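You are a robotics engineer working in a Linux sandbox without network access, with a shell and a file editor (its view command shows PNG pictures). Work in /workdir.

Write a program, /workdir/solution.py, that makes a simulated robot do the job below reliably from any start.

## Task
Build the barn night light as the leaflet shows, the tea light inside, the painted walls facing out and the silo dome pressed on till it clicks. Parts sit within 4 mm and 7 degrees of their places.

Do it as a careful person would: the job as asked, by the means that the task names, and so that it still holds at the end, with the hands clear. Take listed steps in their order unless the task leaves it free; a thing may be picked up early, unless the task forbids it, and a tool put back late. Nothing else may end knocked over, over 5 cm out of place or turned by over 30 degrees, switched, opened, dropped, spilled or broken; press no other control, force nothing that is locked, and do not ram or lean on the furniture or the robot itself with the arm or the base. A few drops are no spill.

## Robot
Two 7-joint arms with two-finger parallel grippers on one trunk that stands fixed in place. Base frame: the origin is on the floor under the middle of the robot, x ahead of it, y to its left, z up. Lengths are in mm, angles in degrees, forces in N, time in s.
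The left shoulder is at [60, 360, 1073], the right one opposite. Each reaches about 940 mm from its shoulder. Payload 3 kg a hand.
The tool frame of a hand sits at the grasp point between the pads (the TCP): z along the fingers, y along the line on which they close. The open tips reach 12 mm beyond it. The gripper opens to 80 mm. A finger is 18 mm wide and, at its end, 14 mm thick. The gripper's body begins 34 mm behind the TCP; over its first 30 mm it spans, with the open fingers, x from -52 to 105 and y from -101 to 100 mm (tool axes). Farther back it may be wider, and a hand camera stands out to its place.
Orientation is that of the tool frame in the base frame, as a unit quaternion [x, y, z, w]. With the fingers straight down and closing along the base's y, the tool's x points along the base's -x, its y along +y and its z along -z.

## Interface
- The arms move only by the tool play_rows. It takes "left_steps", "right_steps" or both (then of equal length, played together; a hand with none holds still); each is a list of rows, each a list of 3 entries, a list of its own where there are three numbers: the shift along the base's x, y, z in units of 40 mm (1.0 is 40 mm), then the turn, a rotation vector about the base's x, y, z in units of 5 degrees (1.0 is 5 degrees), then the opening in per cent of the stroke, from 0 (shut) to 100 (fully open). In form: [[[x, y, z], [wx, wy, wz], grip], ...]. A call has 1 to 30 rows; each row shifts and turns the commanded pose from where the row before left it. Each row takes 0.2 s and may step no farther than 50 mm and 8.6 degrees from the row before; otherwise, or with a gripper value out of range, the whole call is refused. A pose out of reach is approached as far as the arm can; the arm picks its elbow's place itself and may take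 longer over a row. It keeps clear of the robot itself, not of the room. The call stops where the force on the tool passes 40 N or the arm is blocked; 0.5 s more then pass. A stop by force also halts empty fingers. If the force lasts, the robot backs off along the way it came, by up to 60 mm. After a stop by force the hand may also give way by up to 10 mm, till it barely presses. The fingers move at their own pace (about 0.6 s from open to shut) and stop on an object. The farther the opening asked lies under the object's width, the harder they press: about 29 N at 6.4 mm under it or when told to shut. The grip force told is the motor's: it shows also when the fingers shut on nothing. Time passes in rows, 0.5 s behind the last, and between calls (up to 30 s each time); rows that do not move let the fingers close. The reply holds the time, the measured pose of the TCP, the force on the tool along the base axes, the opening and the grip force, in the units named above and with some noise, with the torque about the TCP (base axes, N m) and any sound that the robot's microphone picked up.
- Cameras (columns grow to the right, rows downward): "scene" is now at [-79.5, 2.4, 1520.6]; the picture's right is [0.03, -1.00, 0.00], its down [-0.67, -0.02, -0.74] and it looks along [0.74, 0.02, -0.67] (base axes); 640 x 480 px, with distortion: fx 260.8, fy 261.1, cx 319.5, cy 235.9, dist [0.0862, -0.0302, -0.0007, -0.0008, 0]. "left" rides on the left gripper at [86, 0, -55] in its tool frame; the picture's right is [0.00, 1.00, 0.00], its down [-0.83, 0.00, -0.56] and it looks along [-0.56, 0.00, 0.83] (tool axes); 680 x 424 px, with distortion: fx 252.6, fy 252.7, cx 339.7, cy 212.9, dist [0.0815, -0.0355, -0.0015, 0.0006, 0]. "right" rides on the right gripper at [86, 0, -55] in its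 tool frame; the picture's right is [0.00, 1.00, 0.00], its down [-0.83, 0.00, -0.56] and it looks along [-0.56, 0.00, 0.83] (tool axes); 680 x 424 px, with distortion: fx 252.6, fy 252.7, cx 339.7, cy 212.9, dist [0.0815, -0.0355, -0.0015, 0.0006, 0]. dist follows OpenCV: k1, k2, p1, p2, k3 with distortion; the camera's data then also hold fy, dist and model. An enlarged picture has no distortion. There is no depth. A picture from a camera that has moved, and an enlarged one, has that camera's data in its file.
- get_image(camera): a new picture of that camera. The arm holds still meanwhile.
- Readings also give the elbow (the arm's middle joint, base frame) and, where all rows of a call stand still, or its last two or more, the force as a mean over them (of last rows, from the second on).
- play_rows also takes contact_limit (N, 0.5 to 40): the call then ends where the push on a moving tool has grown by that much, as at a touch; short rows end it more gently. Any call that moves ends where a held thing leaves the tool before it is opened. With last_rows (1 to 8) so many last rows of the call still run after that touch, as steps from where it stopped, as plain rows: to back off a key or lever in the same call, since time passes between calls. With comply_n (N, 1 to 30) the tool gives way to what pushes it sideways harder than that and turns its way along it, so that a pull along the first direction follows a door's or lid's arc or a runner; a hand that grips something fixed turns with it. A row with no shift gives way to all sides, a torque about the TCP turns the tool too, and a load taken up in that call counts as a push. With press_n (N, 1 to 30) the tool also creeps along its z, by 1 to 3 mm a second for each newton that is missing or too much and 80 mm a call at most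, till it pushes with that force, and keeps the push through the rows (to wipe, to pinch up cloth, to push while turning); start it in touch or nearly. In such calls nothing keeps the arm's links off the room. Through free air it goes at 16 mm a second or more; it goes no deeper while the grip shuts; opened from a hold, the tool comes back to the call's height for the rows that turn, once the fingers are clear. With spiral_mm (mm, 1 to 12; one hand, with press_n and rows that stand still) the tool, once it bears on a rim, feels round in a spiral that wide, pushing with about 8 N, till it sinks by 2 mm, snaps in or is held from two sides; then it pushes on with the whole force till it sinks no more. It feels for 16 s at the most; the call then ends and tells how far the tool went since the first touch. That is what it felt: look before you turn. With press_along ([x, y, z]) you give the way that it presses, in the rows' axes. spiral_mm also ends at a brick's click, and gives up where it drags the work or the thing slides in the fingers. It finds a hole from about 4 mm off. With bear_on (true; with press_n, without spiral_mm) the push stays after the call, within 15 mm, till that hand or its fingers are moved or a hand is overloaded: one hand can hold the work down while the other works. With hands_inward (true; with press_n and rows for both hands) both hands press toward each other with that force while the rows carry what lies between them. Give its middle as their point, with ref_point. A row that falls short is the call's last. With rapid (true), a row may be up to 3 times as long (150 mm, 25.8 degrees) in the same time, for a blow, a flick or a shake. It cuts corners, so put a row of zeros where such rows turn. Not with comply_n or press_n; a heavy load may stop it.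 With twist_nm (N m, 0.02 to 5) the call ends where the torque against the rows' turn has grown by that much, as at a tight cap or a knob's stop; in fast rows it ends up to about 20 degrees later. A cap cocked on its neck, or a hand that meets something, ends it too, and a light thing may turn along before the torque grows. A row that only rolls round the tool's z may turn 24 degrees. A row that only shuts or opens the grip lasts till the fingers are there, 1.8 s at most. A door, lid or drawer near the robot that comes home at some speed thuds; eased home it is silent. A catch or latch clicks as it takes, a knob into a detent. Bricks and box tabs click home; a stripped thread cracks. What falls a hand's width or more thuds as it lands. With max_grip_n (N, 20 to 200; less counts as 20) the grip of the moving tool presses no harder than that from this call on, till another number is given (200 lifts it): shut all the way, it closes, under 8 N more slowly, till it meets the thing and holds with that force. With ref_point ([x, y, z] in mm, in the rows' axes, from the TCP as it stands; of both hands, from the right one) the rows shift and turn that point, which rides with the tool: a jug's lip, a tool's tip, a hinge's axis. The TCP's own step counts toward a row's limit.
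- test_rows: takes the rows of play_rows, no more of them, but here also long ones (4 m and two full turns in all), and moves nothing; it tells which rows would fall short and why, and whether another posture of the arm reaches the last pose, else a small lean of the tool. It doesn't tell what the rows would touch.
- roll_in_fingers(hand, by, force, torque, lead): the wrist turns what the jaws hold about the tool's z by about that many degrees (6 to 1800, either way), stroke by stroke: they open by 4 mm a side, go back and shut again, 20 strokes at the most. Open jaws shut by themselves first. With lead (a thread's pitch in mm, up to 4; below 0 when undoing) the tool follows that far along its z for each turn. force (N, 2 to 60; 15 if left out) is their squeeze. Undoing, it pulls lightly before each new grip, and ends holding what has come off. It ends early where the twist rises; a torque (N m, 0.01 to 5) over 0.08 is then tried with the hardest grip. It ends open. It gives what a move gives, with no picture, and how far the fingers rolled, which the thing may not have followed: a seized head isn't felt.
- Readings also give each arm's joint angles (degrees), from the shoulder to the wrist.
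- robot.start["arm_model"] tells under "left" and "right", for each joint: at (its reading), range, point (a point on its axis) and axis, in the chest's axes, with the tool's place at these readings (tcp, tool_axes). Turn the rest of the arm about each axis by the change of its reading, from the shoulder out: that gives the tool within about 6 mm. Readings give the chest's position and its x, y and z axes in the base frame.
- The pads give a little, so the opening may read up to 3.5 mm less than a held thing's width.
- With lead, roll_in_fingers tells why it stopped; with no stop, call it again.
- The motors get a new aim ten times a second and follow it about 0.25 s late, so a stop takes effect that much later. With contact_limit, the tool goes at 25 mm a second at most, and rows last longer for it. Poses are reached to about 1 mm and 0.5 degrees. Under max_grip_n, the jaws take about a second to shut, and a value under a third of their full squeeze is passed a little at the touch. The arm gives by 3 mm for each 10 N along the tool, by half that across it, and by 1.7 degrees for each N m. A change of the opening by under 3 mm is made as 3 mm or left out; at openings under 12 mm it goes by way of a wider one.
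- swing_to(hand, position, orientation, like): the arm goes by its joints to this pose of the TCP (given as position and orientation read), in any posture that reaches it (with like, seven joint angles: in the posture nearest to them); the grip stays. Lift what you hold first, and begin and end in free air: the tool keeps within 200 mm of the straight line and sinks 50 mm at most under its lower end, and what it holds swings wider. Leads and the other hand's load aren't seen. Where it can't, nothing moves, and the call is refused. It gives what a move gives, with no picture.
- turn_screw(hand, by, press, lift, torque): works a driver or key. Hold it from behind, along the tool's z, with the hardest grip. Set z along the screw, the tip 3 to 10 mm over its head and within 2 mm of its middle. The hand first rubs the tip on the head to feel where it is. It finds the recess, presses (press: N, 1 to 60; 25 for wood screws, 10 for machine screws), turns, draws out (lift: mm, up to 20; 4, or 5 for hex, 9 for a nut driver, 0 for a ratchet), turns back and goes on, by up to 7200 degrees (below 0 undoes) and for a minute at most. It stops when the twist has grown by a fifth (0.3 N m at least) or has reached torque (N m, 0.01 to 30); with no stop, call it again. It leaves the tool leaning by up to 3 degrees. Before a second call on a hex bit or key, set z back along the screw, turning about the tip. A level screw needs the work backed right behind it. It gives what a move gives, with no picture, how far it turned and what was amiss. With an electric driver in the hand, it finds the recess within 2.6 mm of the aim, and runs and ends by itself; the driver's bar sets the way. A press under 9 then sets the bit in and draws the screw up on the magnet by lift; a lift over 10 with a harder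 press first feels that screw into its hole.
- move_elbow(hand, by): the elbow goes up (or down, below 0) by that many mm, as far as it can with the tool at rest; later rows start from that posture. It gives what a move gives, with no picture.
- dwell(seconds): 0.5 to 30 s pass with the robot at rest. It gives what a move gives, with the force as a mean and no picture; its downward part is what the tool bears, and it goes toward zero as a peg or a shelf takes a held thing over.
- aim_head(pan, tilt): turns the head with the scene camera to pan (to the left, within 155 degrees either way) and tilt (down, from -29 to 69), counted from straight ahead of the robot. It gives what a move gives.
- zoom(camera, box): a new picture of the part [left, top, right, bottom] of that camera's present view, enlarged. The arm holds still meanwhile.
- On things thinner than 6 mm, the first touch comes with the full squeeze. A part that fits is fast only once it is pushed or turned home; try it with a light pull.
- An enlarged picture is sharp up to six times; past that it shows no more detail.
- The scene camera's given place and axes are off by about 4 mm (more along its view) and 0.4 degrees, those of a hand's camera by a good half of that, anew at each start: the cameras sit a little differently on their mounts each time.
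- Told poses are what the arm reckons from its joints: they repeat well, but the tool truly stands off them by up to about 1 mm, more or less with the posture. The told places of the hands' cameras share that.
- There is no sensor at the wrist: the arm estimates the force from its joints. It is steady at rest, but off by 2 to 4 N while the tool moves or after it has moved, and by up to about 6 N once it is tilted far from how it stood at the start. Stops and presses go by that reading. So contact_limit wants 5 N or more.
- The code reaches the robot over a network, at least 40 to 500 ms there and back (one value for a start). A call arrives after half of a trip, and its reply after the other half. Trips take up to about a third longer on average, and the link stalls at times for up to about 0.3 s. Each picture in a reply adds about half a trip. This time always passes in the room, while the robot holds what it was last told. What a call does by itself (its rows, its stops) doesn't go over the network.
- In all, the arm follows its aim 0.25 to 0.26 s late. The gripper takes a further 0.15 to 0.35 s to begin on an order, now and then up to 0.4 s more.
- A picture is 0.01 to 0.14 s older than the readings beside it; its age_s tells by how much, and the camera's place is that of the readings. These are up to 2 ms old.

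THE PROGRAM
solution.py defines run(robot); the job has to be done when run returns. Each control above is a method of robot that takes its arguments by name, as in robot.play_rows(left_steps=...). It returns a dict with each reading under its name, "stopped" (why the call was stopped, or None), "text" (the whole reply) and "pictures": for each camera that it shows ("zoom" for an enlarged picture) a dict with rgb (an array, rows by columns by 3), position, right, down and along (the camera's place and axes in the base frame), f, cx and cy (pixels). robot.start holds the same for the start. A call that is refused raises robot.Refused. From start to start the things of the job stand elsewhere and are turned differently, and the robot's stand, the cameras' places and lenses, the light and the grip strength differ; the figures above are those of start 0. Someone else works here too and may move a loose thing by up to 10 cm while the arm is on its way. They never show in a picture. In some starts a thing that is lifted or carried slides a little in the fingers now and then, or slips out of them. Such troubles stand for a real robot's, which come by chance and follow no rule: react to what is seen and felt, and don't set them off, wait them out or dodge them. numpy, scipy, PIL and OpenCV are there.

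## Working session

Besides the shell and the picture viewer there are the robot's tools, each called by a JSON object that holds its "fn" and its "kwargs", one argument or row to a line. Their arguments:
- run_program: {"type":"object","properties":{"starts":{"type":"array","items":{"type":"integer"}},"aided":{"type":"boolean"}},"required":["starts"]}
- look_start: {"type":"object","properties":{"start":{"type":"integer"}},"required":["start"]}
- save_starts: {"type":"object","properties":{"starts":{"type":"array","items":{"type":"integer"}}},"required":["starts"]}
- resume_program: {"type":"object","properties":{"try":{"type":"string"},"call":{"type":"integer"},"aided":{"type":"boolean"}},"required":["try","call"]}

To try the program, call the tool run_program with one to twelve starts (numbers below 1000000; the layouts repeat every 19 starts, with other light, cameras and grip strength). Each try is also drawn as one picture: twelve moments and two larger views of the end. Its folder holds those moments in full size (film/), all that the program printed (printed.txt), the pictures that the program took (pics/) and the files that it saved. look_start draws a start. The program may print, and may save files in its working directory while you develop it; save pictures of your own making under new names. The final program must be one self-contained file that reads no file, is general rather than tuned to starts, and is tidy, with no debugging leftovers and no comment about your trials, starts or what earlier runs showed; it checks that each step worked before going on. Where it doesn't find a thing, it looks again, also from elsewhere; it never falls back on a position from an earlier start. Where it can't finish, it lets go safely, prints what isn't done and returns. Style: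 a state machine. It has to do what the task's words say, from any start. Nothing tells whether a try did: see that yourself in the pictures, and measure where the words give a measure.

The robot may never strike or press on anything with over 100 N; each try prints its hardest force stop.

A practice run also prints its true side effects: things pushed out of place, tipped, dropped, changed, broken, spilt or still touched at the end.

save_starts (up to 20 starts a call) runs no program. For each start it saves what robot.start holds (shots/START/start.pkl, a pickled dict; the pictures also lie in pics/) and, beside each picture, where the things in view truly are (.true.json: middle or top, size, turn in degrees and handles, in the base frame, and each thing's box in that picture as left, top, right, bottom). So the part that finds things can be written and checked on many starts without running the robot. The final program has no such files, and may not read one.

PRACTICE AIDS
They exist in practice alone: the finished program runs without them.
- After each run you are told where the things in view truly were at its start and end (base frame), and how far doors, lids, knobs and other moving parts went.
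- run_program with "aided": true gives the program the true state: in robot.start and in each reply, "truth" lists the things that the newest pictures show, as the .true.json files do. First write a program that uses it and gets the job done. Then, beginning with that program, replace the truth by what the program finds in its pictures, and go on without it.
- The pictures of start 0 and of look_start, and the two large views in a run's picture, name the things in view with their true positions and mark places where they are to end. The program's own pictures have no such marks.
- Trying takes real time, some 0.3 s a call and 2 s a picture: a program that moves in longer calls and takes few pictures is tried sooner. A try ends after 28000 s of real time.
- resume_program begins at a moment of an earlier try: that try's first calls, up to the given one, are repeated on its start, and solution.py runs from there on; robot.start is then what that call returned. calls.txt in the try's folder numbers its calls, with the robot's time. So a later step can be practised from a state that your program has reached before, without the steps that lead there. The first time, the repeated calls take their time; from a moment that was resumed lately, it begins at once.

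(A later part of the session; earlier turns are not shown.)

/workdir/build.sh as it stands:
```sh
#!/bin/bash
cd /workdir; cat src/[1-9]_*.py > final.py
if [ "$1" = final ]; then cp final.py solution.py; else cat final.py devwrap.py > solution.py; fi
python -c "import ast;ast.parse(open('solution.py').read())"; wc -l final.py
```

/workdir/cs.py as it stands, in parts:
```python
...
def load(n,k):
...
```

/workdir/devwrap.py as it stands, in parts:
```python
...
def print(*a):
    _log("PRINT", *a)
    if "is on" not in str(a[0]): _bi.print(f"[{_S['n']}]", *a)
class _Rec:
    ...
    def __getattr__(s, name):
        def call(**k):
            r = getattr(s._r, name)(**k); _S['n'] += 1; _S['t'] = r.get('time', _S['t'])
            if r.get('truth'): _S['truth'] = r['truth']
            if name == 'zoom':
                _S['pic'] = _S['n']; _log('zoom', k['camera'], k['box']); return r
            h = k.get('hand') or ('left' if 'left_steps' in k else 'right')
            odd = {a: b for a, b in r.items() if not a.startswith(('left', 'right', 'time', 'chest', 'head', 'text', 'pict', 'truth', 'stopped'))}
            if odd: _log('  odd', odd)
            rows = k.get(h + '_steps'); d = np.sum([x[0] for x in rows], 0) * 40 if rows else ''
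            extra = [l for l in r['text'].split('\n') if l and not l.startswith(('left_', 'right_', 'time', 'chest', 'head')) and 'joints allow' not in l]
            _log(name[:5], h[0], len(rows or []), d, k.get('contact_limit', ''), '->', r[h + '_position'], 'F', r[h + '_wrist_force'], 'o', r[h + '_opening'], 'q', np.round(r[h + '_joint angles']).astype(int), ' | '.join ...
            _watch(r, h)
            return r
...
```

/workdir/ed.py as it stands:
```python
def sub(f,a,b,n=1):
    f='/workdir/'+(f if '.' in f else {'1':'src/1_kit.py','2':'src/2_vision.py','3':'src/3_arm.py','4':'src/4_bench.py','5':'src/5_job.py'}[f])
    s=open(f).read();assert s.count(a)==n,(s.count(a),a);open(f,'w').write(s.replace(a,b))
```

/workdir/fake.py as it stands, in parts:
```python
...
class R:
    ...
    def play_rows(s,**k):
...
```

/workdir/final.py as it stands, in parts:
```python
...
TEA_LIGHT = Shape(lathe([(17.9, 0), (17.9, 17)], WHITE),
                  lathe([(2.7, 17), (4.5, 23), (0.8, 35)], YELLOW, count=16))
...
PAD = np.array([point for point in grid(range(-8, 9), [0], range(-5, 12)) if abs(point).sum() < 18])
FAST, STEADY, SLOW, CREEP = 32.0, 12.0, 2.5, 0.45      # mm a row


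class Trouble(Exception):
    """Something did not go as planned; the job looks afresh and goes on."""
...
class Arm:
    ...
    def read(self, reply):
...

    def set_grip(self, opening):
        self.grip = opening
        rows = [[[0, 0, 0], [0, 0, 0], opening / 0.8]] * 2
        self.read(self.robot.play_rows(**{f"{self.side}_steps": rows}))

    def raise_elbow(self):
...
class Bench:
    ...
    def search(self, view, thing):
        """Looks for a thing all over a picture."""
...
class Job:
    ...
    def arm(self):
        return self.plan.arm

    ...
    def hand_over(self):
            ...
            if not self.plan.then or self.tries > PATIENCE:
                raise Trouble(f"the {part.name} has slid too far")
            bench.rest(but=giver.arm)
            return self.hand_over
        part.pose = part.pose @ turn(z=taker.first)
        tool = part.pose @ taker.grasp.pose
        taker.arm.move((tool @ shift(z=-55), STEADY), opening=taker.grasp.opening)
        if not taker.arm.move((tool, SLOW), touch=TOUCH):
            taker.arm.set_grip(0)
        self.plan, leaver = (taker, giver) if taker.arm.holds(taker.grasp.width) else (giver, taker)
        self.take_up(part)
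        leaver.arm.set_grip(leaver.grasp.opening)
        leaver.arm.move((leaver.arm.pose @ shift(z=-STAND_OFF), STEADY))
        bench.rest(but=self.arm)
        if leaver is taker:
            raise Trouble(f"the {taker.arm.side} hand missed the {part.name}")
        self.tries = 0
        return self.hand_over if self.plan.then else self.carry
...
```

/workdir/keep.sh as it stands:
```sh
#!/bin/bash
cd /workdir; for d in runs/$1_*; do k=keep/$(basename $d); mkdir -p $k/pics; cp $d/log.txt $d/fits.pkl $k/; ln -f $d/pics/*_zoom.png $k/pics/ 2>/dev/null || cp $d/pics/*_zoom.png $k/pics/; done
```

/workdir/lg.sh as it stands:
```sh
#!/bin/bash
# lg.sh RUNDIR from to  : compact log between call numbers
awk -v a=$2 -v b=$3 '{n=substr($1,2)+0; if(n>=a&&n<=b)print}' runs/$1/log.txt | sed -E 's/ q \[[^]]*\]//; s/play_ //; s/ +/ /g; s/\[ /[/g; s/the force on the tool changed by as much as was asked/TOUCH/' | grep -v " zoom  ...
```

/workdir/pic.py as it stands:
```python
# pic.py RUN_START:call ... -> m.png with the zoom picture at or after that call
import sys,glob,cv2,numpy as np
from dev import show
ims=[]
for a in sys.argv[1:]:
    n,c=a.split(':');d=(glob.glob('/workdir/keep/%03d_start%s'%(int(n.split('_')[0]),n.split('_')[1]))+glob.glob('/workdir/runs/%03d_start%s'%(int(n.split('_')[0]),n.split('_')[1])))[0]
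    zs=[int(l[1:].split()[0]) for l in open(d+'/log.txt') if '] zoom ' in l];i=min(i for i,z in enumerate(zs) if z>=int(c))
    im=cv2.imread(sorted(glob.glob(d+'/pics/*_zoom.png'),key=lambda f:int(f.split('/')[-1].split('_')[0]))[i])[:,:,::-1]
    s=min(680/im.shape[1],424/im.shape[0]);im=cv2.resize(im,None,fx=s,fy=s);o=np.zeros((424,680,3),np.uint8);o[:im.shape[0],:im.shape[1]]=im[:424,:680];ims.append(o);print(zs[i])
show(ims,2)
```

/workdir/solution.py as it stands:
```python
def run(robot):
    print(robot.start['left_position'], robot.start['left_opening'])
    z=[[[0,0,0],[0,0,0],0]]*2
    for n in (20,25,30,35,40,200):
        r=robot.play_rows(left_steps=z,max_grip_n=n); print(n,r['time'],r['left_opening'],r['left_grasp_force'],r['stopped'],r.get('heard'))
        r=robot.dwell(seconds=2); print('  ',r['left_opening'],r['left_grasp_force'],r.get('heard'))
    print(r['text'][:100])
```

```bash
cd /workdir; ./build.sh final; grep -A12 -m1 "== pick tea" keep/019_start1/log.txt | cut -c1-170; cat > op.py <<'E'
import glob,re,collections
D=collections.defaultdict(dict)
for f in sorted(glob.glob('keep/0*_start*/log.txt')):
    n=f.split('/')[1].replace('_start','_');cur=None;last=None
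    for l in open(f):
        m=re.search(r'== (\w+) (.*)',l)
        if m:
            if m[1]=='carry' and cur: D[cur.split()[-1]].setdefault(n,last)
            cur=m[2] if m[1]=='pick' else None
        m=re.search(r'\] o ([\d.]+)',l)
        if m: last=float(m[1])
for k,v in D.items(): print(k,sorted(v.values())[:9],sorted(v.values())[-3:])
E
python op.py
```

```text
1956 final.py
[26 52] == pick tea light
[26 52]   plan right [ -0.79   0.    19.41   0.   -13.     0.  ] 14 9
[27 60] play_ r 21 [ 162.4  492.8 -147.1]  -> [592.5, -27.5, 902.8] F [-0.7, 1.3, -1.2] o 48.1 q [ 10  27  20 110   5  45 -95] 
[28 62] play_ r 7 [  0.    0.  -83.6]  -> [592.4, -27.4, 819.7] F [0.6, 0.1, 0.7] o 48.1 q [ 12  36  19 109   3  37 -95] 
[29 62] zoom right [242, 125, 446, 253]
[29 62]   fit#53 tea light 0.87/141/0.81 [-0.43 -0.15  0.    0.    0.   -0.  ] @ [591.55 -26.99 740.  ] 120.0 true-err [-0.45  0.01  0.5 ] 60.0 tilt 0
[30 64] play_ r 5 [ -0.5  -0.2 -23.5]  -> [591.6, -27.4, 795.9] F [-0.7, 2.3, 1.8] o 48.1 q [ 12  39  19 109   2  35 -95] 
[31 64] zoom right [0, 0, 680, 424]
[31 64]   fit#54 tea light 0.97/138/0.94 [ 0.08 -0.05  0.    0.    0.   -0.  ] @ [591.63 -27.05 740.  ] 120.0 true-err [-0.37 -0.05  0.5 ] 60.0 tilt 0
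[32 67] play_ r 14 [  0.   -0.1 -32.6] 9.0 -> [591.4, -27.4, 763.3] F [-0.3, 1.3, 0.6] o 48.1 q [ 13  43  18 107   1  32 -95] 
[33 69] play_ r 4 [ 0.1 -0.1 -4. ] 9.0 -> [591.9, -28.0, 759.4] F [-0.5, 0.7, -1.2] o 48.1 q [ 13  44  18 107   1  32 -95] 
[34 70] play_ r 2 [0 0 0]  -> [591.8, -28.0, 759.4] F [-0.7, 0.9, -1.3] o 33.8 q [ 13  44  18 107   1  32 -95] 
[35 72] play_ r 6 [-0.1 -0.2 14. ]  -> [592.4, -27.9, 773.5] F [-1.3, 0.3, -2.4] o 33.8 q [ 12  42  18 108   1  33 -95] 
light [33.1, 33.4, 33.7, 33.8, 33.8, 33.8, 33.8, 33.8, 33.8] [34.4, 34.5, 34.5]
gable [7.9, 7.9, 8.0, 8.0, 8.0, 8.0, 8.0, 8.0, 8.0] [8.1, 8.1, 8.2]
cupola [33.0, 33.0, 33.3, 33.3, 33.3, 33.3, 33.4, 33.4, 33.4] [33.8, 33.8, 34.1]
wall [7.1, 7.2, 7.2, 7.2, 7.2, 7.3, 7.3, 7.3, 7.3] [7.5, 7.5, 7.6]
roof [21.3, 21.4, 21.5, 21.5, 21.6, 21.6, 21.6, 21.6, 21.6] [21.7, 21.7, 21.8]
heart [7.1, 7.2, 7.2, 7.2, 7.3, 7.3, 7.3, 7.3, 7.3] [7.4, 7.4, 7.5]
ring [43.8, 43.9, 44.0, 44.1, 44.1, 44.1, 44.2, 44.3, 44.3] [45.2, 45.2, 45.4]
dome [47.0, 47.0, 47.0, 47.0, 47.1, 47.1, 47.1, 47.2, 47.3] [47.9, 48.0, 48.1]
sunflower [7.9, 8.0, 8.0, 8.0, 8.0, 8.0, 8.0, 8.0, 8.0] [8.1, 8.1, 8.2]
pine [7.1, 7.1, 7.2, 7.2, 7.2, 7.2, 7.3, 7.3, 7.3] [7.6, 8.0, 8.1]
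fence [7.8, 7.8, 7.8, 7.9, 8.0, 8.1, 8.2, 8.2, 8.3] [55.2, 55.2, 55.2]
```

```bash
cd /workdir; export OMP_NUM_THREADS=1; cat > /tmp/e.py <<'E'
from ed import sub
sub('3','''    def set_grip(self, opening):
        self.grip = opening
        rows = [[[0, 0, 0], [0, 0, 0], opening / 0.8]] * 2
        self.read(self.robot.play_rows(**{f"{self.side}_steps": rows}))
''','''    def set_grip(self, opening, force=FULL_GRIP):
        self.grip = opening
        rows = [[[0, 0, 0], [0, 0, 0], opening / 0.8]] * 2
        self.read(self.robot.play_rows(**{f"{self.side}_steps": rows}, max_grip_n=force))

    def shut_on(self, part):
        self.set_grip(0, SOFT_GRIP if part.shape is TEA_LIGHT else FULL_GRIP)
''')
sub('3','''# mm a row

''','''# mm a row
SOFT_GRIP, FULL_GRIP = 20, 200      # N at most; the tea light's thin shell takes only the first

''')
sub('5','''            taker.arm.set_grip(0)''','''            taker.arm.shut_on(part)''')
sub('5','''        arm.set_grip(0)
        if not arm.holds''','''        arm.shut_on(part)
        if not arm.holds''')
sub('devwrap.py',"""r[h + '_opening'], 'q',""","""r[h + '_opening'], 'g', r[h + '_grasp_force'], 'q',""")
E
PYTHONPATH=/workdir python /tmp/e.py; ./build.sh; python - <<'E'
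import pickle
A={r[0]:r for r in pickle.load(open('data/tl_all.pkl','rb'))};B={r[0]:r for r in pickle.load(open('data/tl_all_old.pkl','rb'))}
for i in A:
    if A[i][3]!=B[i][3] or (A[i][1] is None)!=(B[i][1] is None): print(A[i][2],'| OLD',B[i][2])
E
```

```text
1960 final.py
```

{"fn": "run_program", "kwargs": {
  "starts": [33,34,35,36,37,38,39,40,41,42,43,44],
  "aided": true
}}

```text
start 33: the program ran to its end; ended at 1152 s after 539 calls; force stops 0; side effects: none; picture: runs/026_start33/film.png
truly, at the start (base frame, mm): barn base board middle [814.0, 88.0, 801.0], turned -78.0 degrees; barn gable middle [883.0, 491.0, 802.0], turned -82.0 degrees; barn gable middle [900.0, 365.0, 802.0], turned -82.0 degrees; barn side wall middle [813.0, 482.0, 780.0], turned -82.0 degrees; barn side wall middle [831.0, 355.0, 780.0], turned -82.0 degrees; plywood pine middle [739.0, 508.0, 791.0], turned -82.0 degrees; plywood pine middle [766.0, 310.0, 791.0], turned -82.0 degrees; plywood sunflower middle [748.0, 441.0, 782.0], turned -82.0 degrees; plywood sunflower middle [757.0, 377.0, 782.0], turned -82.0 degrees; picket fence middle [677.0, 482.0, 772.0], turned -82.0 degrees; picket fence middle [699.0, 319.0, 772.0], turned -82.0 degrees; battery tea light middle [629.0, 28.0, 757.0], turned -72.0 degrees; barn roof middle [882.0, -186.0, 777.0], turned -90.0 degrees; cupola middle [611.0, 105.0, 754.0], turned -90.0 degrees; heart finial middle [688.0, 400.0, 768.0], turned -82.0 degrees; silo ring middle [668.0, -111.0, 755.0], turned -99.0 degrees
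truly, at the end (base frame, mm): barn base board middle [680.0, 114.0, 801.0], turned -91.0 degrees; barn gable middle [747.0, 148.0, 806.0], turned 89.0 degrees; barn gable middle [659.0, 149.0, 806.0], turned -91.0 degrees; barn side wall middle [704.0, 193.0, 784.0], turned 179.0 degrees; barn side wall middle [702.0, 104.0, 784.0], turned -1.0 degrees; plywood pine middle [740.0, 241.0, 795.0], turned -91.0 degrees; plywood pine middle [736.0, -21.0, 795.0], turned -91.0 degrees; plywood sunflower middle [670.0, 239.0, 786.0], turned -90.0 degrees; plywood sunflower middle [664.0, -14.0, 786.0], turned -90.0 degrees; picket fence middle [613.0, 40.0, 776.0], turned -91.0 degrees; picket fence middle [616.0, 230.0, 776.0], turned -91.0 degrees; battery tea light middle [703.0, 148.0, 775.0], turned 2.0 degrees; barn roof middle [703.0, 149.0, 848.0], turned -91.0 degrees; cupola middle [703.0, 148.0, 890.0], turned -91.0 degrees; heart finial middle [703.0, 148.0, 914.0], turned -91.0 degrees; silo ring middle [711.0, 35.0, 837.0], turned -70.0 degrees
[89] Trouble: the cupola is not where it was
[238] Trouble: the roof is not where it was
[539] All parts are on.

start 34: the program ran to its end; ended at 1038 s after 512 calls; force stops 0; side effects: none; picture: runs/026_start34/film.png
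truly, at the start (base frame, mm): barn base board middle [762.0, 25.0, 801.0], turned -83.0 degrees; barn gable middle [960.0, 406.0, 802.0], turned -117.0 degrees; barn gable middle [902.0, 292.0, 802.0], turned -117.0 degrees; barn side wall middle [898.0, 438.0, 780.0], turned -117.0 degrees; barn side wall middle [840.0, 324.0, 780.0], turned -117.0 degrees; plywood pine middle [852.0, 502.0, 791.0], turned -117.0 degrees; plywood pine middle [761.0, 324.0, 791.0], turned -117.0 degrees; plywood sunflower middle [821.0, 441.0, 782.0], turned -117.0 degrees; plywood sunflower middle [792.0, 384.0, 782.0], turned -117.0 degrees; picket fence middle [786.0, 515.0, 772.0], turned -117.0 degrees; picket fence middle [712.0, 369.0, 772.0], turned -117.0 degrees; battery tea light middle [602.0, -57.0, 757.0], turned -79.0 degrees; barn roof middle [941.0, -237.0, 777.0], turned -101.0 degrees; cupola middle [600.0, 147.0, 754.0], turned -86.0 degrees; heart finial middle [749.0, 442.0, 768.0], turned -117.0 degrees; silo ring middle [596.0, -151.0, 755.0], turned -120.0 degrees
truly, at the end (base frame, mm): barn base board middle [672.0, 90.0, 801.0], turned -96.0 degrees; barn gable middle [741.0, 118.0, 806.0], turned 84.0 degrees; barn gable middle [654.0, 127.0, 806.0], turned -96.0 degrees; barn side wall middle [702.0, 167.0, 784.0], turned 174.0 degrees; barn side wall middle [693.0, 79.0, 784.0], turned -6.0 degrees; plywood pine middle [743.0, 212.0, 795.0], turned -96.0 degrees; plywood pine middle [716.0, -49.0, 795.0], turned -96.0 degrees; plywood sunflower middle [673.0, 216.0, 786.0], turned -96.0 degrees; plywood sunflower middle [645.0, -36.0, 786.0], turned -96.0 degrees; picket fence middle [599.0, 22.0, 776.0], turned -96.0 degrees; picket fence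 middle [618.0, 211.0, 776.0], turned -96.0 degrees; battery tea light middle [698.0, 122.0, 775.0], turned -70.0 degrees; barn roof middle [697.0, 123.0, 848.0], turned -96.0 degrees; cupola middle [697.0, 122.0, 890.0], turned -96.0 degrees; heart finial middle [698.0, 122.0, 914.0], turned -96.0 degrees; silo ring middle [696.0, 9.0, 837.0], turned -110.0 degrees
[192] Trouble: the roof is not where it was
[512] All parts are on.

start 35: the program ran to its end; ended at 1113 s after 538 calls; force stops 1, the hardest at 40 N; side effects: none; picture: runs/026_start35/film.png
truly, at the start (base frame, mm): barn base board middle [823.0, 11.0, 801.0], turned -92.0 degrees; barn gable middle [827.0, 443.0, 802.0], turned -77.0 degrees; barn gable middle [855.0, 318.0, 802.0], turned -77.0 degrees; barn side wall middle [759.0, 428.0, 780.0], turned -77.0 degrees; barn side wall middle [787.0, 303.0, 780.0], turned -77.0 degrees; plywood pine middle [683.0, 448.0, 791.0], turned -77.0 degrees; plywood pine middle [727.0, 253.0, 791.0], turned -77.0 degrees; plywood sunflower middle [698.0, 381.0, 782.0], turned -77.0 degrees; plywood sunflower middle [712.0, 319.0, 782.0], turned -77.0 degrees; picket fence middle [623.0, 416.0, 772.0], turned -77.0 degrees; picket fence middle [659.0, 256.0, 772.0], turned -77.0 degrees; battery tea light middle [674.0, -5.0, 757.0], turned -96.0 degrees; barn roof middle [868.0, -262.0, 777.0], turned -70.0 degrees; cupola middle [609.0, 70.0, 754.0], turned -93.0 degrees; heart finial middle [641.0, 336.0, 768.0], turned -77.0 degrees; silo ring middle [631.0, -78.0, 755.0], turned -69.0 degrees
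truly, at the end (base frame, mm): barn base board middle [644.0, 51.0, 801.0], turned -93.0 degrees; barn gable middle [712.0, 83.0, 806.0], turned 88.0 degrees; barn gable middle [624.0, 87.0, 806.0], turned -93.0 degrees; barn side wall middle [670.0, 129.0, 784.0], turned 177.0 degrees; barn side wall middle [666.0, 41.0, 784.0], turned -3.0 degrees; plywood pine middle [708.0, 176.0, 795.0], turned -93.0 degrees; plywood pine middle [696.0, -86.0, 795.0], turned -93.0 degrees; plywood sunflower middle [638.0, 176.0, 786.0], turned -92.0 degrees; plywood sunflower middle [625.0, -76.0, 786.0], turned -93.0 degrees; picket fence middle [575.0, -21.0, 776.0], turned -92.0 degrees; picket fence middle [584.0, 168.0, 776.0], turned -93.0 degrees; battery tea light middle [669.0, 85.0, 775.0], turned -145.0 degrees; barn roof middle [668.0, 85.0, 848.0], turned -93.0 degrees; cupola middle [667.0, 85.0, 890.0], turned -92.0 degrees; heart finial middle [667.0, 85.0, 914.0], turned -92.0 degrees; silo ring middle [673.0, -28.0, 837.0], turned -57.0 degrees
[233] Trouble: the roof is not where it was
[538] All parts are on.

start 36: the program ran to its end; ended at 493 s after 249 calls; force stops 0; side effects: none; picture: runs/026_start36/film.png
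truly, at the start (base frame, mm): barn base board middle [811.0, 93.0, 801.0], turned -98.0 degrees; barn gable middle [822.0, 546.0, 802.0], turned -74.0 degrees; barn gable middle [857.0, 423.0, 802.0], turned -74.0 degrees; barn side wall middle [754.0, 527.0, 780.0], turned -74.0 degrees; barn side wall middle [790.0, 404.0, 780.0], turned -74.0 degrees; plywood pine middle [677.0, 542.0, 791.0], turned -74.0 degrees; plywood pine middle [733.0, 350.0, 791.0], turned -74.0 degrees; plywood sunflower middle [696.0, 477.0, 782.0], turned -74.0 degrees; plywood sunflower middle [714.0, 415.0, 782.0], turned -74.0 degrees; picket fence middle [620.0, 507.0, 772.0], turned -74.0 degrees; picket fence middle [665.0, 349.0, 772.0], turned -74.0 degrees; battery tea light middle [628.0, 50.0, 757.0], turned -64.0 degrees; barn roof middle [914.0, -172.0, 777.0], turned -109.0 degrees; cupola middle [645.0, 114.0, 754.0], turned -75.0 degrees; heart finial middle [643.0, 428.0, 768.0], turned -74.0 degrees; silo ring middle [603.0, -62.0, 755.0], turned -88.0 degrees
truly, at the end (base frame, mm): barn base board middle [720.0, 118.0, 801.0], turned -106.0 degrees; barn gable middle [793.0, 133.0, 806.0], turned 73.0 degrees; barn gable middle [709.0, 158.0, 806.0], turned -106.0 degrees; barn side wall middle [764.0, 188.0, 784.0], turned 163.0 degrees; barn side wall middle [739.0, 103.0, 784.0], turned -16.0 degrees; plywood pine middle [670.0, 568.0, 791.0], turned -76.0 degrees; plywood pine middle [717.0, 374.0, 791.0], turned -77.0 degrees; plywood sunflower middle [686.0, 502.0, 782.0], turned -74.0 degrees; plywood sunflower middle [701.0, 440.0, 782.0], turned -76.0 degrees; picket fence middle [611.0, 535.0, 772.0], turned -76.0 degrees; picket fence middle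 [649.0, 376.0, 772.0], turned -77.0 degrees; battery tea light middle [752.0, 145.0, 775.0], turned 24.0 degrees; barn roof middle [972.0, -164.0, 777.0], turned -110.0 degrees; cupola middle [783.0, -313.0, 754.0], turned -90.0 degrees; heart finial middle [631.0, 455.0, 768.0], turned -76.0 degrees; silo ring middle [662.0, -373.0, 755.0], turned -118.0 degrees
[236] Trouble: the roof is not where it was
[241] Trouble: there is no way to move the roof
[243] Trouble: there is no way to move the roof
[245] Trouble: there is no way to move the roof
[247] Trouble: there is no way to move the roof
[249] Trouble: there is no way to move the roof
[249] Not done: roof, cupola, heart, lower white ring, red ring, upper white ring, dome, left sunflower, right sunflower, right pine, left pine, left fence, right fence

start 37: the program ran to its end; ended at 1036 s after 508 calls; force stops 0; side effects: none; picture: runs/026_start37/film.png
truly, at the start (base frame, mm): barn base board middle [819.0, 17.0, 801.0], turned -94.0 degrees; barn gable middle [839.0, 437.0, 802.0], turned -90.0 degrees; barn gable middle [838.0, 309.0, 802.0], turned -90.0 degrees; barn side wall middle [769.0, 437.0, 780.0], turned -90.0 degrees; barn side wall middle [768.0, 309.0, 780.0], turned -90.0 degrees; plywood pine middle [699.0, 474.0, 791.0], turned -90.0 degrees; plywood pine middle [698.0, 274.0, 791.0], turned -90.0 degrees; plywood sunflower middle [698.0, 406.0, 782.0], turned -90.0 degrees; plywood sunflower middle [698.0, 342.0, 782.0], turned -90.0 degrees; picket fence middle [634.0, 456.0, 772.0], turned -90.0 degrees; picket fence middle [633.0, 292.0, 772.0], turned -90.0 degrees; battery tea light middle [620.0, 33.0, 757.0], turned -99.0 degrees; barn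 roof middle [862.0, -254.0, 777.0], turned -82.0 degrees; cupola middle [671.0, 117.0, 754.0], turned -114.0 degrees; heart finial middle [633.0, 374.0, 768.0], turned -90.0 degrees; silo ring middle [635.0, -194.0, 755.0], turned -88.0 degrees
truly, at the end (base frame, mm): barn base board middle [666.0, 86.0, 801.0], turned -90.0 degrees; barn gable middle [733.0, 122.0, 806.0], turned 90.0 degrees; barn gable middle [645.0, 122.0, 806.0], turned -90.0 degrees; barn side wall middle [689.0, 165.0, 784.0], turned 180.0 degrees; barn side wall middle [689.0, 78.0, 784.0], turned 0.0 degrees; plywood pine middle [724.0, 214.0, 795.0], turned -90.0 degrees; plywood pine middle [724.0, -48.0, 795.0], turned -90.0 degrees; plywood sunflower middle [655.0, 212.0, 786.0], turned -90.0 degrees; plywood sunflower middle [652.0, -41.0, 786.0], turned -90.0 degrees; picket fence middle [601.0, 12.0, 776.0], turned -90.0 degrees; picket fence middle [601.0, 201.0, 776.0], turned -90.0 degrees; battery tea light middle [689.0, 121.0, 775.0], turned 95.0 degrees; barn roof middle [689.0, 122.0, 848.0], turned -90.0 degrees; cupola middle [689.0, 122.0, 890.0], turned -90.0 degrees; heart finial middle [689.0, 121.0, 914.0], turned -90.0 degrees; silo ring middle [698.0, 9.0, 777.0], turned -57.0 degrees
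[71] Trouble: the cupola faces another way
[508] All parts are on.

start 38: the program ran to its end; ended at 520 s after 241 calls; force stops 0; side effects: none; picture: runs/026_start38/film.png
truly, at the start (base frame, mm): barn base board middle [803.0, 5.0, 801.0], turned -101.0 degrees; barn gable middle [842.0, 392.0, 802.0], turned -98.0 degrees; barn gable middle [824.0, 265.0, 802.0], turned -98.0 degrees; barn side wall middle [772.0, 401.0, 780.0], turned -98.0 degrees; barn side wall middle [755.0, 275.0, 780.0], turned -98.0 degrees; plywood pine middle [708.0, 447.0, 791.0], turned -98.0 degrees; plywood pine middle [681.0, 248.0, 791.0], turned -98.0 degrees; plywood sunflower middle [699.0, 379.0, 782.0], turned -98.0 degrees; plywood sunflower middle [690.0, 316.0, 782.0], turned -98.0 degrees; picket fence middle [641.0, 437.0, 772.0], turned -98.0 degrees; picket fence middle [619.0, 275.0, 772.0], turned -98.0 degrees; battery tea light middle [650.0, 13.0, 757.0], turned -92.0 degrees; barn roof middle [928.0, -264.0, 777.0], turned -87.0 degrees; cupola middle [629.0, 112.0, 754.0], turned -85.0 degrees; heart finial middle [630.0, 356.0, 768.0], turned -98.0 degrees; silo ring middle [646.0, -196.0, 755.0], turned -85.0 degrees
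truly, at the end (base frame, mm): barn base board middle [668.0, 63.0, 801.0], turned -100.0 degrees; barn gable middle [739.0, 86.0, 806.0], turned 80.0 degrees; barn gable middle [652.0, 101.0, 806.0], turned -100.0 degrees; barn side wall middle [703.0, 137.0, 784.0], turned 170.0 degrees; barn side wall middle [688.0, 50.0, 784.0], turned -10.0 degrees; plywood pine middle [704.0, 468.0, 791.0], turned -100.0 degrees; plywood pine middle [670.0, 271.0, 791.0], turned -100.0 degrees; plywood sunflower middle [692.0, 402.0, 782.0], turned -98.0 degrees; plywood sunflower middle [681.0, 338.0, 782.0], turned -100.0 degrees; picket fence middle [636.0, 461.0, 772.0], turned -100.0 degrees; picket fence middle [609.0, 299.0, 772.0], turned -100.0 degrees; battery tea light middle [696.0, 93.0, 775.0], turned -13.0 degrees; barn roof middle [928.0, -264.0, 777.0], turned -87.0 degrees; cupola middle [711.0, -384.0, 754.0], turned -90.0 degrees; heart finial middle [623.0, 380.0, 768.0], turned -100.0 degrees; silo ring middle [646.0, -196.0, 755.0], turned -85.0 degrees
[206] Trouble: the roof is not where it was
[214] Trouble: the roof has moved
[221] Trouble: the roof is not where it was
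[227] Trouble: the roof is not where it was
[233] Trouble: the roof is not where it was
[239] Trouble: the roof is not where it was
[241] Not done: roof, cupola, heart, lower white ring, red ring, upper white ring, dome, left sunflower, right sunflower, right pine, left pine, left fence, right fence

start 39: the program ran to its end; ended at 1679 s after 732 calls; force stops 0; side effects: none; picture: runs/026_start39/film.png
truly, at the start (base frame, mm): barn base board middle [776.0, -32.0, 801.0], turned -104.0 degrees; barn gable middle [838.0, 434.0, 802.0], turned -72.0 degrees; barn gable middle [879.0, 312.0, 802.0], turned -72.0 degrees; barn side wall middle [772.0, 412.0, 780.0], turned -72.0 degrees; barn side wall middle [812.0, 290.0, 780.0], turned -72.0 degrees; plywood pine middle [694.0, 424.0, 791.0], turned -72.0 degrees; plywood pine middle [757.0, 234.0, 791.0], turned -72.0 degrees; plywood sunflower middle [715.0, 359.0, 782.0], turned -72.0 degrees; plywood sunflower middle [736.0, 298.0, 782.0], turned -72.0 degrees; picket fence middle [638.0, 386.0, 772.0], turned -72.0 degrees; picket fence middle [690.0, 230.0, 772.0], turned -72.0 degrees; battery tea light middle [592.0, -27.0, 757.0], turned -120.0 degrees; barn roof middle [863.0, -307.0, 777.0], turned -82.0 degrees; cupola middle [620.0, 73.0, 754.0], turned -114.0 degrees; heart finial middle [664.0, 308.0, 768.0], turned -72.0 degrees; silo ring middle [617.0, -265.0, 755.0], turned -97.0 degrees
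truly, at the end (base frame, mm): barn base board middle [636.0, 25.0, 801.0], turned -96.0 degrees; barn gable middle [705.0, 53.0, 806.0], turned 84.0 degrees; barn gable middle [618.0, 62.0, 806.0], turned -96.0 degrees; barn side wall middle [666.0, 101.0, 784.0], turned 173.0 degrees; barn side wall middle [657.0, 14.0, 784.0], turned -6.0 degrees; plywood pine middle [707.0, 146.0, 795.0], turned 84.0 degrees; plywood pine middle [679.0, -115.0, 795.0], turned -97.0 degrees; plywood sunflower middle [637.0, 151.0, 786.0], turned -96.0 degrees; plywood sunflower middle [608.0, -100.0, 786.0], turned -96.0 degrees; picket fence middle [562.0, -42.0, 776.0], turned -96.0 degrees; picket fence middle [583.0, 147.0, 776.0], turned -96.0 degrees; battery tea light middle [662.0, 57.0, 775.0], turned 159.0 degrees; barn roof middle [662.0, 58.0, 848.0], turned -96.0 degrees; cupola middle [662.0, 58.0, 890.0], turned -95.0 degrees; heart finial middle [662.0, 58.0, 914.0], turned -96.0 degrees; silo ring middle [659.0, -55.0, 777.0], turned -56.0 degrees
[243] Trouble: stopped in row 6 (right hand): the held thing left the tool; the commanded pose is now the measured one
[438] Trouble: stopped in row 4 (left hand): the held thing left the tool; the commanded pose is now the measured one
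[526] Trouble: stopped in row 9 (left hand): the held thing left the tool; the commanded pose is now the measured one
[615] Trouble: stopped in row 8 (left hand): the held thing left the tool; the commanded pose is now the measured one
[732] All parts are on.

start 40: the program ran to its end; ended at 1267 s after 569 calls; force stops 0; side effects: none; picture: runs/026_start40/film.png
truly, at the start (base frame, mm): barn base board middle [764.0, -34.0, 801.0], turned -89.0 degrees; barn gable middle [816.0, 376.0, 802.0], turned -96.0 degrees; barn gable middle [803.0, 248.0, 802.0], turned -96.0 degrees; barn side wall middle [746.0, 382.0, 780.0], turned -96.0 degrees; barn side wall middle [734.0, 255.0, 780.0], turned -96.0 degrees; plywood pine middle [680.0, 425.0, 791.0], turned -96.0 degrees; plywood pine middle [661.0, 226.0, 791.0], turned -96.0 degrees; plywood sunflower middle [673.0, 357.0, 782.0], turned -96.0 degrees; plywood sunflower middle [667.0, 294.0, 782.0], turned -96.0 degrees; picket fence middle [614.0, 413.0, 772.0], turned -96.0 degrees; picket fence middle [598.0, 250.0, 772.0], turned -96.0 degrees; battery tea light middle [607.0, -44.0, 757.0], turned -66.0 degrees; barn roof middle [891.0, -310.0, 777.0], turned -77.0 degrees; cupola middle [632.0, 152.0, 754.0], turned -120.0 degrees; heart finial middle [606.0, 332.0, 768.0], turned -96.0 degrees; silo ring middle [603.0, -171.0, 755.0], turned -66.0 degrees
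truly, at the end (base frame, mm): barn base board middle [637.0, 36.0, 801.0], turned -91.0 degrees; barn gable middle [704.0, 69.0, 806.0], turned 89.0 degrees; barn gable middle [611.0, 72.0, 807.0], turned -91.0 degrees; barn side wall middle [661.0, 114.0, 784.0], turned 178.0 degrees; barn side wall middle [658.0, 26.0, 784.0], turned -2.0 degrees; plywood pine middle [698.0, 162.0, 795.0], turned -91.0 degrees; plywood pine middle [691.0, -100.0, 795.0], turned -92.0 degrees; plywood sunflower middle [628.0, 161.0, 786.0], turned -92.0 degrees; plywood sunflower middle [620.0, -92.0, 786.0], turned -92.0 degrees; picket fence middle [569.0, -37.0, 776.0], turned -91.0 degrees; picket fence middle [574.0, 153.0, 776.0], turned -91.0 degrees; battery tea light middle [660.0, 70.0, 775.0], turned -159.0 degrees; barn roof middle [659.0, 70.0, 848.0], turned -91.0 degrees; cupola middle [659.0, 70.0, 890.0], turned -92.0 degrees; heart finial middle [660.0, 70.0, 914.0], turned -92.0 degrees; silo ring middle [666.0, -43.0, 777.0], turned -23.0 degrees
[36] Trouble: stopped in row 8 (left hand): the held thing left the tool; the commanded pose is now the measured one
[131] Trouble: the cupola faces another way
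[275] Trouble: the roof has slipped out
[569] All parts are on.

start 41: the program ran to its end; ended at 1010 s after 505 calls; force stops 0; side effects: none; picture: runs/026_start41/film.png
truly, at the start (base frame, mm): barn base board middle [775.0, 23.0, 801.0], turned -97.0 degrees; barn gable middle [859.0, 478.0, 802.0], turned -66.0 degrees; barn gable middle [911.0, 361.0, 802.0], turned -66.0 degrees; barn side wall middle [795.0, 450.0, 780.0], turned -66.0 degrees; barn side wall middle [847.0, 333.0, 780.0], turned -66.0 degrees; plywood pine middle [717.0, 454.0, 791.0], turned -66.0 degrees; plywood pine middle [798.0, 272.0, 791.0], turned -66.0 degrees; plywood sunflower middle [744.0, 392.0, 782.0], turned -66.0 degrees; plywood sunflower middle [770.0, 334.0, 782.0], turned -66.0 degrees; picket fence middle [665.0, 412.0, 772.0], turned -66.0 degrees; picket fence middle [731.0, 262.0, 772.0], turned -66.0 degrees; battery tea light middle [624.0, -102.0, 757.0], turned -78.0 degrees; barn roof middle [845.0, -256.0, 777.0], turned -64.0 degrees; cupola middle [629.0, 34.0, 754.0], turned -81.0 degrees; heart finial middle [698.0, 337.0, 768.0], turned -66.0 degrees; silo ring middle [605.0, -207.0, 755.0], turned -53.0 degrees
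truly, at the end (base frame, mm): barn base board middle [691.0, 45.0, 801.0], turned -114.0 degrees; barn gable middle [766.0, 50.0, 806.0], turned 67.0 degrees; barn gable middle [685.0, 86.0, 806.0], turned -114.0 degrees; barn side wall middle [743.0, 108.0, 784.0], turned 157.0 degrees; barn side wall middle [708.0, 28.0, 784.0], turned -23.0 degrees; plywood pine middle [795.0, 139.0, 795.0], turned -113.0 degrees; plywood pine middle [691.0, -101.0, 795.0], turned -114.0 degrees; plywood sunflower middle [730.0, 164.0, 786.0], turned -114.0 degrees; plywood sunflower middle [627.0, -67.0, 786.0], turned -114.0 degrees; picket fence middle [601.0, 2.0, 776.0], turned -114.0 degrees; picket fence middle [677.0, 176.0, 776.0], turned -114.0 degrees; battery tea light middle [725.0, 68.0, 775.0], turned -71.0 degrees; barn roof middle [725.0, 68.0, 848.0], turned -114.0 degrees; cupola middle [725.0, 68.0, 890.0], turned -114.0 degrees; heart finial middle [725.0, 67.0, 914.0], turned -114.0 degrees; silo ring middle [689.0, -40.0, 837.0], turned -47.0 degrees
[505] All parts are on.

start 42: the program ran to its end; ended at 1015 s after 505 calls; force stops 1, the hardest at 40 N; side effects: none; picture: runs/026_start42/film.png
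truly, at the start (base frame, mm): barn base board middle [823.0, 68.0, 801.0], turned -66.0 degrees; barn gable middle [908.0, 465.0, 802.0], turned -94.0 degrees; barn gable middle [899.0, 337.0, 802.0], turned -94.0 degrees; barn side wall middle [838.0, 469.0, 780.0], turned -94.0 degrees; barn side wall middle [829.0, 341.0, 780.0], turned -94.0 degrees; plywood pine middle [770.0, 510.0, 791.0], turned -94.0 degrees; plywood pine middle [757.0, 310.0, 791.0], turned -94.0 degrees; plywood sunflower middle [766.0, 442.0, 782.0], turned -94.0 degrees; plywood sunflower middle [762.0, 378.0, 782.0], turned -94.0 degrees; picket fence middle [704.0, 496.0, 772.0], turned -94.0 degrees; picket fence middle [694.0, 332.0, 772.0], turned -94.0 degrees; battery tea light middle [585.0, 25.0, 757.0], turned -89.0 degrees; barn roof middle [846.0, -227.0, 777.0], turned -82.0 degrees; cupola middle [610.0, 216.0, 754.0], turned -95.0 degrees; heart finial middle [699.0, 414.0, 768.0], turned -94.0 degrees; silo ring middle [630.0, -194.0, 755.0], turned -80.0 degrees
truly, at the end (base frame, mm): barn base board middle [675.0, 113.0, 801.0], turned -85.0 degrees; barn gable middle [738.0, 153.0, 806.0], turned 95.0 degrees; barn gable middle [651.0, 146.0, 806.0], turned -85.0 degrees; barn side wall middle [690.0, 194.0, 784.0], turned -175.0 degrees; barn side wall middle [698.0, 106.0, 784.0], turned 5.0 degrees; plywood pine middle [722.0, 246.0, 795.0], turned -85.0 degrees; plywood pine middle [745.0, -15.0, 795.0], turned -85.0 degrees; plywood sunflower middle [652.0, 237.0, 786.0], turned -85.0 degrees; plywood sunflower middle [672.0, -16.0, 786.0], turned -85.0 degrees; picket fence middle [616.0, 32.0, 776.0], turned -85.0 degrees; picket fence middle [600.0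, 222.0, 776.0], turned -85.0 degrees; battery tea light middle [695.0, 149.0, 775.0], turned -9.0 degrees; barn roof middle [695.0, 150.0, 848.0], turned -85.0 degrees; cupola middle [695.0, 149.0, 890.0], turned -85.0 degrees; heart finial middle [695.0, 149.0, 914.0], turned -86.0 degrees; silo ring middle [714.0, 39.0, 837.0], turned -45.0 degrees
[505] All parts are on.

start 43: the program ran to its end; ended at 1131 s after 501 calls; force stops 1, the hardest at 40 N; side effects: none; picture: runs/026_start43/film.png
truly, at the start (base frame, mm): barn base board middle [844.0, 82.0, 801.0], turned -106.0 degrees; barn gable middle [809.0, 471.0, 802.0], turned -88.0 degrees; barn gable middle [813.0, 343.0, 802.0], turned -88.0 degrees; barn side wall middle [739.0, 469.0, 780.0], turned -88.0 degrees; barn side wall middle [743.0, 341.0, 780.0], turned -88.0 degrees; plywood pine middle [668.0, 503.0, 791.0], turned -88.0 degrees; plywood pine middle [674.0, 303.0, 791.0], turned -88.0 degrees; plywood sunflower middle [670.0, 435.0, 782.0], turned -88.0 degrees; plywood sunflower middle [672.0, 371.0, 782.0], turned -88.0 degrees; picket fence middle [603.0, 483.0, 772.0], turned -88.0 degrees; picket fence middle [609.0, 319.0, 772.0], turned -88.0 degrees; battery tea light middle [621.0, -29.0, 757.0], turned -118.0 degrees; barn roof middle [896.0, -212.0, 777.0], turned -95.0 degrees; cupola middle [634.0, 151.0, 754.0], turned -102.0 degrees; heart finial middle [606.0, 401.0, 768.0], turned -88.0 degrees; silo ring middle [624.0, -146.0, 755.0], turned -108.0 degrees
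truly, at the end (base frame, mm): barn base board middle [716.0, 101.0, 801.0], turned -111.0 degrees; barn gable middle [791.0, 110.0, 806.0], turned 68.0 degrees; barn gable middle [708.0, 142.0, 806.0], turned -111.0 degrees; barn side wall middle [765.0, 167.0, 784.0], turned 158.0 degrees; barn side wall middle [733.0, 84.0, 784.0], turned -21.0 degrees; plywood pine middle [817.0, 199.0, 795.0], turned -111.0 degrees; plywood pine middle [721.0, -45.0, 795.0], turned -111.0 degrees; plywood sunflower middle [751.0, 222.0, 786.0], turned -112.0 degrees; plywood sunflower middle [657.0, -13.0, 786.0], turned -111.0 degrees; picket fence middle [627.0, 55.0, 776.0], turned -111.0 degrees; picket fence middle [697.0, 232.0, 776.0], turned -112.0 degrees; battery tea light middle [750.0, 125.0, 775.0], turned -34.0 degrees; barn roof middle [750.0, 126.0, 848.0], turned -111.0 degrees; cupola middle [749.0, 126.0, 890.0], turned -111.0 degrees; heart finial middle [750.0, 126.0, 914.0], turned -111.0 degrees; silo ring middle [717.0, 16.0, 837.0], turned -115.0 degrees
[105] Trouble: the cupola is not where it was
[501] All parts are on.

start 44: the program ran to its end; ended at 1172 s after 503 calls; force stops 1, the hardest at 40 N; side effects: none; picture: runs/026_start44/film.png
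truly, at the start (base frame, mm): barn base board middle [809.0, 30.0, 801.0], turned -82.0 degrees; barn gable middle [835.0, 426.0, 802.0], turned -89.0 degrees; barn gable middle [837.0, 298.0, 802.0], turned -89.0 degrees; barn side wall middle [765.0, 424.0, 780.0], turned -89.0 degrees; barn side wall middle [767.0, 296.0, 780.0], turned -89.0 degrees; plywood pine middle [694.0, 459.0, 791.0], turned -89.0 degrees; plywood pine middle [698.0, 259.0, 791.0], turned -89.0 degrees; plywood sunflower middle [695.0, 391.0, 782.0], turned -89.0 degrees; plywood sunflower middle [697.0, 327.0, 782.0], turned -89.0 degrees; picket fence middle [629.0, 439.0, 772.0], turned -89.0 degrees; picket fence middle [633.0, 275.0, 772.0], turned -89.0 degrees; battery tea light middle [645.0, -112.0, 757.0], turned -95.0 degrees; barn roof middle [865.0, -289.0, 777.0], turned -94.0 degrees; cupola middle [650.0, 107.0, 754.0], turned -69.0 degrees; heart finial middle [631.0, 357.0, 768.0], turned -89.0 degrees; silo ring middle [602.0, -189.0, 755.0], turned -123.0 degrees
truly, at the end (base frame, mm): barn base board middle [653.0, 73.0, 801.0], turned -89.0 degrees; barn gable middle [718.0, 109.0, 806.0], turned 91.0 degrees; barn gable middle [630.0, 107.0, 806.0], turned -89.0 degrees; barn side wall middle [673.0, 152.0, 784.0], turned -179.0 degrees; barn side wall middle [675.0, 64.0, 784.0], turned 1.0 degrees; plywood pine middle [708.0, 202.0, 795.0], turned -89.0 degrees; plywood pine middle [714.0, -60.0, 795.0], turned -89.0 degrees; plywood sunflower middle [638.0, 198.0, 786.0], turned -88.0 degrees; plywood sunflower middle [642.0, -56.0, 786.0], turned -89.0 degrees; picket fence middle [589.0, -4.0, 776.0], turned -89.0 degrees; picket fence middle [585.0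, 186.0, 776.0], turned -89.0 degrees; battery tea light middle [675.0, 107.0, 775.0], turned -124.0 degrees; barn roof middle [675.0, 108.0, 848.0], turned -89.0 degrees; cupola middle [675.0, 109.0, 890.0], turned -89.0 degrees; heart finial middle [675.0, 109.0, 914.0], turned -89.0 degrees; silo ring middle [687.0, -4.0, 777.0], turned -122.0 degrees
[90] Trouble: the cupola faces another way
[503] All parts are on.
```

```bash
cd /workdir; ./keep.sh 026 >/dev/null; for s in 33 34 35 36 38; do echo "-- $s"; grep -E "fit#[0-9]+ roof|PRINT Tr|plan" runs/026_start$s/log.txt | grep -B2 "PRINT Trouble: the roof" | cut -c1-190 | head -8; done; for s in 35 42 43 44; do grep -E "stopped" runs/026_start$s/log.txt | grep -v "grown\|contact" | cut -c1-230 | head -2; done; for s in $(seq 33 44); do grep -o " g [0-9.]*" runs/026_start$s/log.txt | sort -k2 -n | tail -1; done | tr '\n' ' '
```

```text
-- 33
[236 501]   plan right [ -0.    -1.2   64.29  15.69 -15.69  89.  ] 0 0
[238 506]   fit#180 roof 0.44/382/0.37 [-0.34  2.14  0.    0.    0.    0.63] @ [ 882.31 -185.28  740.  ] -90.2 true-err [0.31 0.72 0.  ] -0.2 tilt 0
[238 506] PRINT Trouble: the roof is not where it was
-- 34
[189 393]   plan right [ -0.    -2.43  63.52  34.4  -34.4   85.15] 0 0
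[192 400]   fit#138 roof 0.05/354/0.01 [3.12 4.45 0.   0.   0.   4.2 ] @ [ 944.57 -233.12  740.  ] -96.9 
[192 400] PRINT Trouble: the roof is not where it was
-- 35
[231 484]   plan right [-0.   -0.61 64.45  7.85 -7.85 89.75] 0 0
[233 489]   fit#164 roof 0.49/378/0.30 [0.99 0.88 0.   0.   0.   0.07] @ [ 868.73 -260.92  740.  ] -69.9 true-err [0.73 1.08 0.  ] 0.1 tilt 0
[233 489] PRINT Trouble: the roof is not where it was
-- 36
[233 470]   plan right [ -0.    -2.43  63.52  34.4  -34.4   85.15] 0 0
[236 477]   fit#178 roof 0.07/397/0.06 [9.09 0.48 0.   0.   0.   1.86] @ [ 925.13 -170.64  740.  ] -107.1 
[236 477] PRINT Trouble: the roof is not where it was
-- 38
[204 438]   plan right [ -0.    -1.64  64.09  21.95 -21.95  88.04] 0 0
[206 444]   fit#149 roof 0.37/349/0.33 [ 0.36  0.11  0.    0.    0.   -0.14] @ [ 928.91 -262.72  740.  ] -87.1 true-err [0.91 1.28 0.  ] -0.1 tilt 0
[206 444] PRINT Trouble: the roof is not where it was
--
[212 457]   fit#158 roof 0.75/344/0.66 [-0.13  0.13  0.    0.    0.   -0.01] @ [ 928.45 -262.71  740.  ] -87.0 true-err [0.45 1.29 0.  ] 0.0 tilt 0
[214 459]   fit#159 roof 0.51/510/0.37 [ 0.99  0.42  0.    0.    0.   -0.5 ] @ [ 929.45 -262.28  740.  ] -87.5 true-err [1.45 1.72 0.  ] -0.5 tilt 0
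[214 459] PRINT Trouble: the roof has moved
--
[43 92] play_ l 2 [0 0 0]  -> [843.7, 43.8, 776.1] F [-0.5, 1.4, 1.8] o 46.4 g 0.0 q [  8  78  30  48 -42  42  21] stops so far: 1, the hardest at 40 N | stopped in row 2 (left hand): the force on the tool passed its limit at 40 N
[43 89] play_ l 2 [0 0 0]  -> [827.8, 109.0, 776.0] F [-0.1, 0.2, 0.4] o 46.5 g 0.5 q [20 66 -4 62  6 40 -6] stops so far: 1, the hardest at 40 N | stopped in row 2 (left hand): the force on the tool passed its limit at 40 N (the 
[493 991] play_ l 22 [  0.   -0.1 -15.4] 9.0 -> [616.4, 32.3, 796.0] F [-0.3, -0.3, 0.2] o 55.2 g 27.2 q [ 25  39   6 108 -14  30  46] stops so far: 1, the hardest at 40 N | stopped in row 15 (left hand): the force on the tool cha
[43 98] play_ l 2 [0 0 0]  -> [873.0, 109.8, 776.3] F [-1.9, 0.2, 2.4] o 46.3 g 0.1 q [20 76 -6 45  8 39 -1] stops so far: 1, the hardest at 40 N | stopped in row 1 (left hand): the force on the tool passed its limit at 40 N (the 
[384 868] play_ l 22 [  0.   -0.4 -15.6] 9.0 -> [751.5, 221.7, 814.4] F [-2.2, -1.1, 0.4] o 8.0 g 43.2 q [  0  48  13  87  -5  48 -99] stops so far: 1, the hardest at 40 N | stopped in row 16 (left hand): the force on the tool cha
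[43 104] play_ l 2 [0 0 0]  -> [825.7, 68.5, 776.6] F [-0.8, 1.0, 0.0] o 45.6 g 0.0 q [  8  72  23  54 -29  45  10] stops so far: 1, the hardest at 40 N | stopped in row 2 (left hand): the force on the tool passed its limit at 40 
[360 842] play_ r 23 [  0.1   0.4 -16.2] 9.0 -> [687.9, -3.8, 869.0] F [-4.4, 2.3, 2.2] o 48.0 g 28.2 q [ 13  46  21  83 -18  54  -7] stops so far: 1, the hardest at 40 N | stopped in row 17 (right hand): the force on the tool cha
 g 43.6  g 33.8  g 30.6  g 32.8  g 29.2  g 38.8  g 28.9  g 33.0  g 33.7  g 27.7  g 43.9  g 28.7 
```

```bash
cd /workdir; for s in 35 43; do grep -m1 plan runs/026_start$s/log.txt; ./lg.sh runs/026_start$s 42 46 170 | grep -v zoom; done; python pic.py 26_38:206 26_38:214 26_33:238 26_35:233; cat rf.py | head -30
```

```text
[26 56]   plan left [ -1.2    0.    19.29   0.   -20.     0.  ] 120 75
[26 58]   plan left [ -1.2    0.    19.29   0.   -20.     0.  ] 345 90
206
214
238
233
# replay fits of a run:  python rf.py RUN fitno [fitno...]
import sys,pickle,glob,json
from dev import show
exec(compile(open('/workdir/final.py').read(),'final.py','exec'))
np.set_printoptions(suppress=True,precision=2,linewidth=200)
def rundir(n):
    n=str(n)
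    return sorted(glob.glob('/workdir/keep/%03d_*'%int(n) if n.isdigit() else '/workdir/keep/%03d_start%s'%(int(n.split('_')[0]),n.split('_')[1])))[0]
def fits(n): return pickle.load(open(rundir(n)+'/fits.pkl','rb'))
def scene(n,rec):
    board,rack=Thing('board',BOARD),Thing('rack',RACK)
    things=[board,rack]+[s.part for s in leaflet(board,rack)]+make_hand(DOWN,0)+make_hand(DOWN,0)
    for t,(c,l) in zip(things,rec['state']): t.carrier=None if c is None else things[c];t.local=l
    zs=[int(l[1:].split()[0]) for l in open(rundir(n)+'/log.txt') if '] zoom ' in l]
    rgb=cv2.imread(sorted(glob.glob(rundir(n)+'/pics/*_zoom.png'),key=lambda f:int(f.split('/')[-1].split('_')[0]))[zs.index(rec['pic'])])[:,:,::-1]
    v=View(dict(rgb=rgb,f=rec['f'],cx=rec['c'][0],cy=rec['c'][1]),rec['camera'],things,740.,rec['colour'])
    return v,things[rec['thing']]
def draw(v,things,s=2,crop=None,faint=False):
    im=cv2.resize(v.rgb.astype(np.uint8),None,fx=s,fy=s,interpolation=cv2.INTER_CUBIC)
    P,n,st=v.edges(things,faint)
    if len(P):
        o=v.offsets(P,n,st,1.0);px=v.project(P);tol=np.maximum(.5*v.focal/norm(P-v.eye),.9)
        for q,d,t in zip(px,o,tol):
            cv2.circle(im,tuple(np.round(((q+.5)*s-.5)*16).astype(int)),18,(0,255,0) if abs(d)<t else (255,255,0) if np.isfinite(d) else (255,0,255),-1,cv2.LINE_AA,4)
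        if crop:
            a=np.maximum((px.min(0)-crop)*s,0).astype(int);b=((px.max(0)+crop)*s).astype(int);im=im[a[1]:b[1],a[0]:b[0]]
    return im
def refit(n,k,F=None):
    rec=(F or fits(n))[k];v,t=scene(n,rec);b=t.pose;fr=b if rec['about'] is None else rec['about']
    m=fit([v],t,rec['spread'],rec['reach'],rec['about'])awk: fatal: cannot open file `runs/runs/026_start35/log.txt' for reading: No such file or directory
awk: fatal: cannot open file `runs/runs/026_start43/log.txt' for reading: No such file or directory
```

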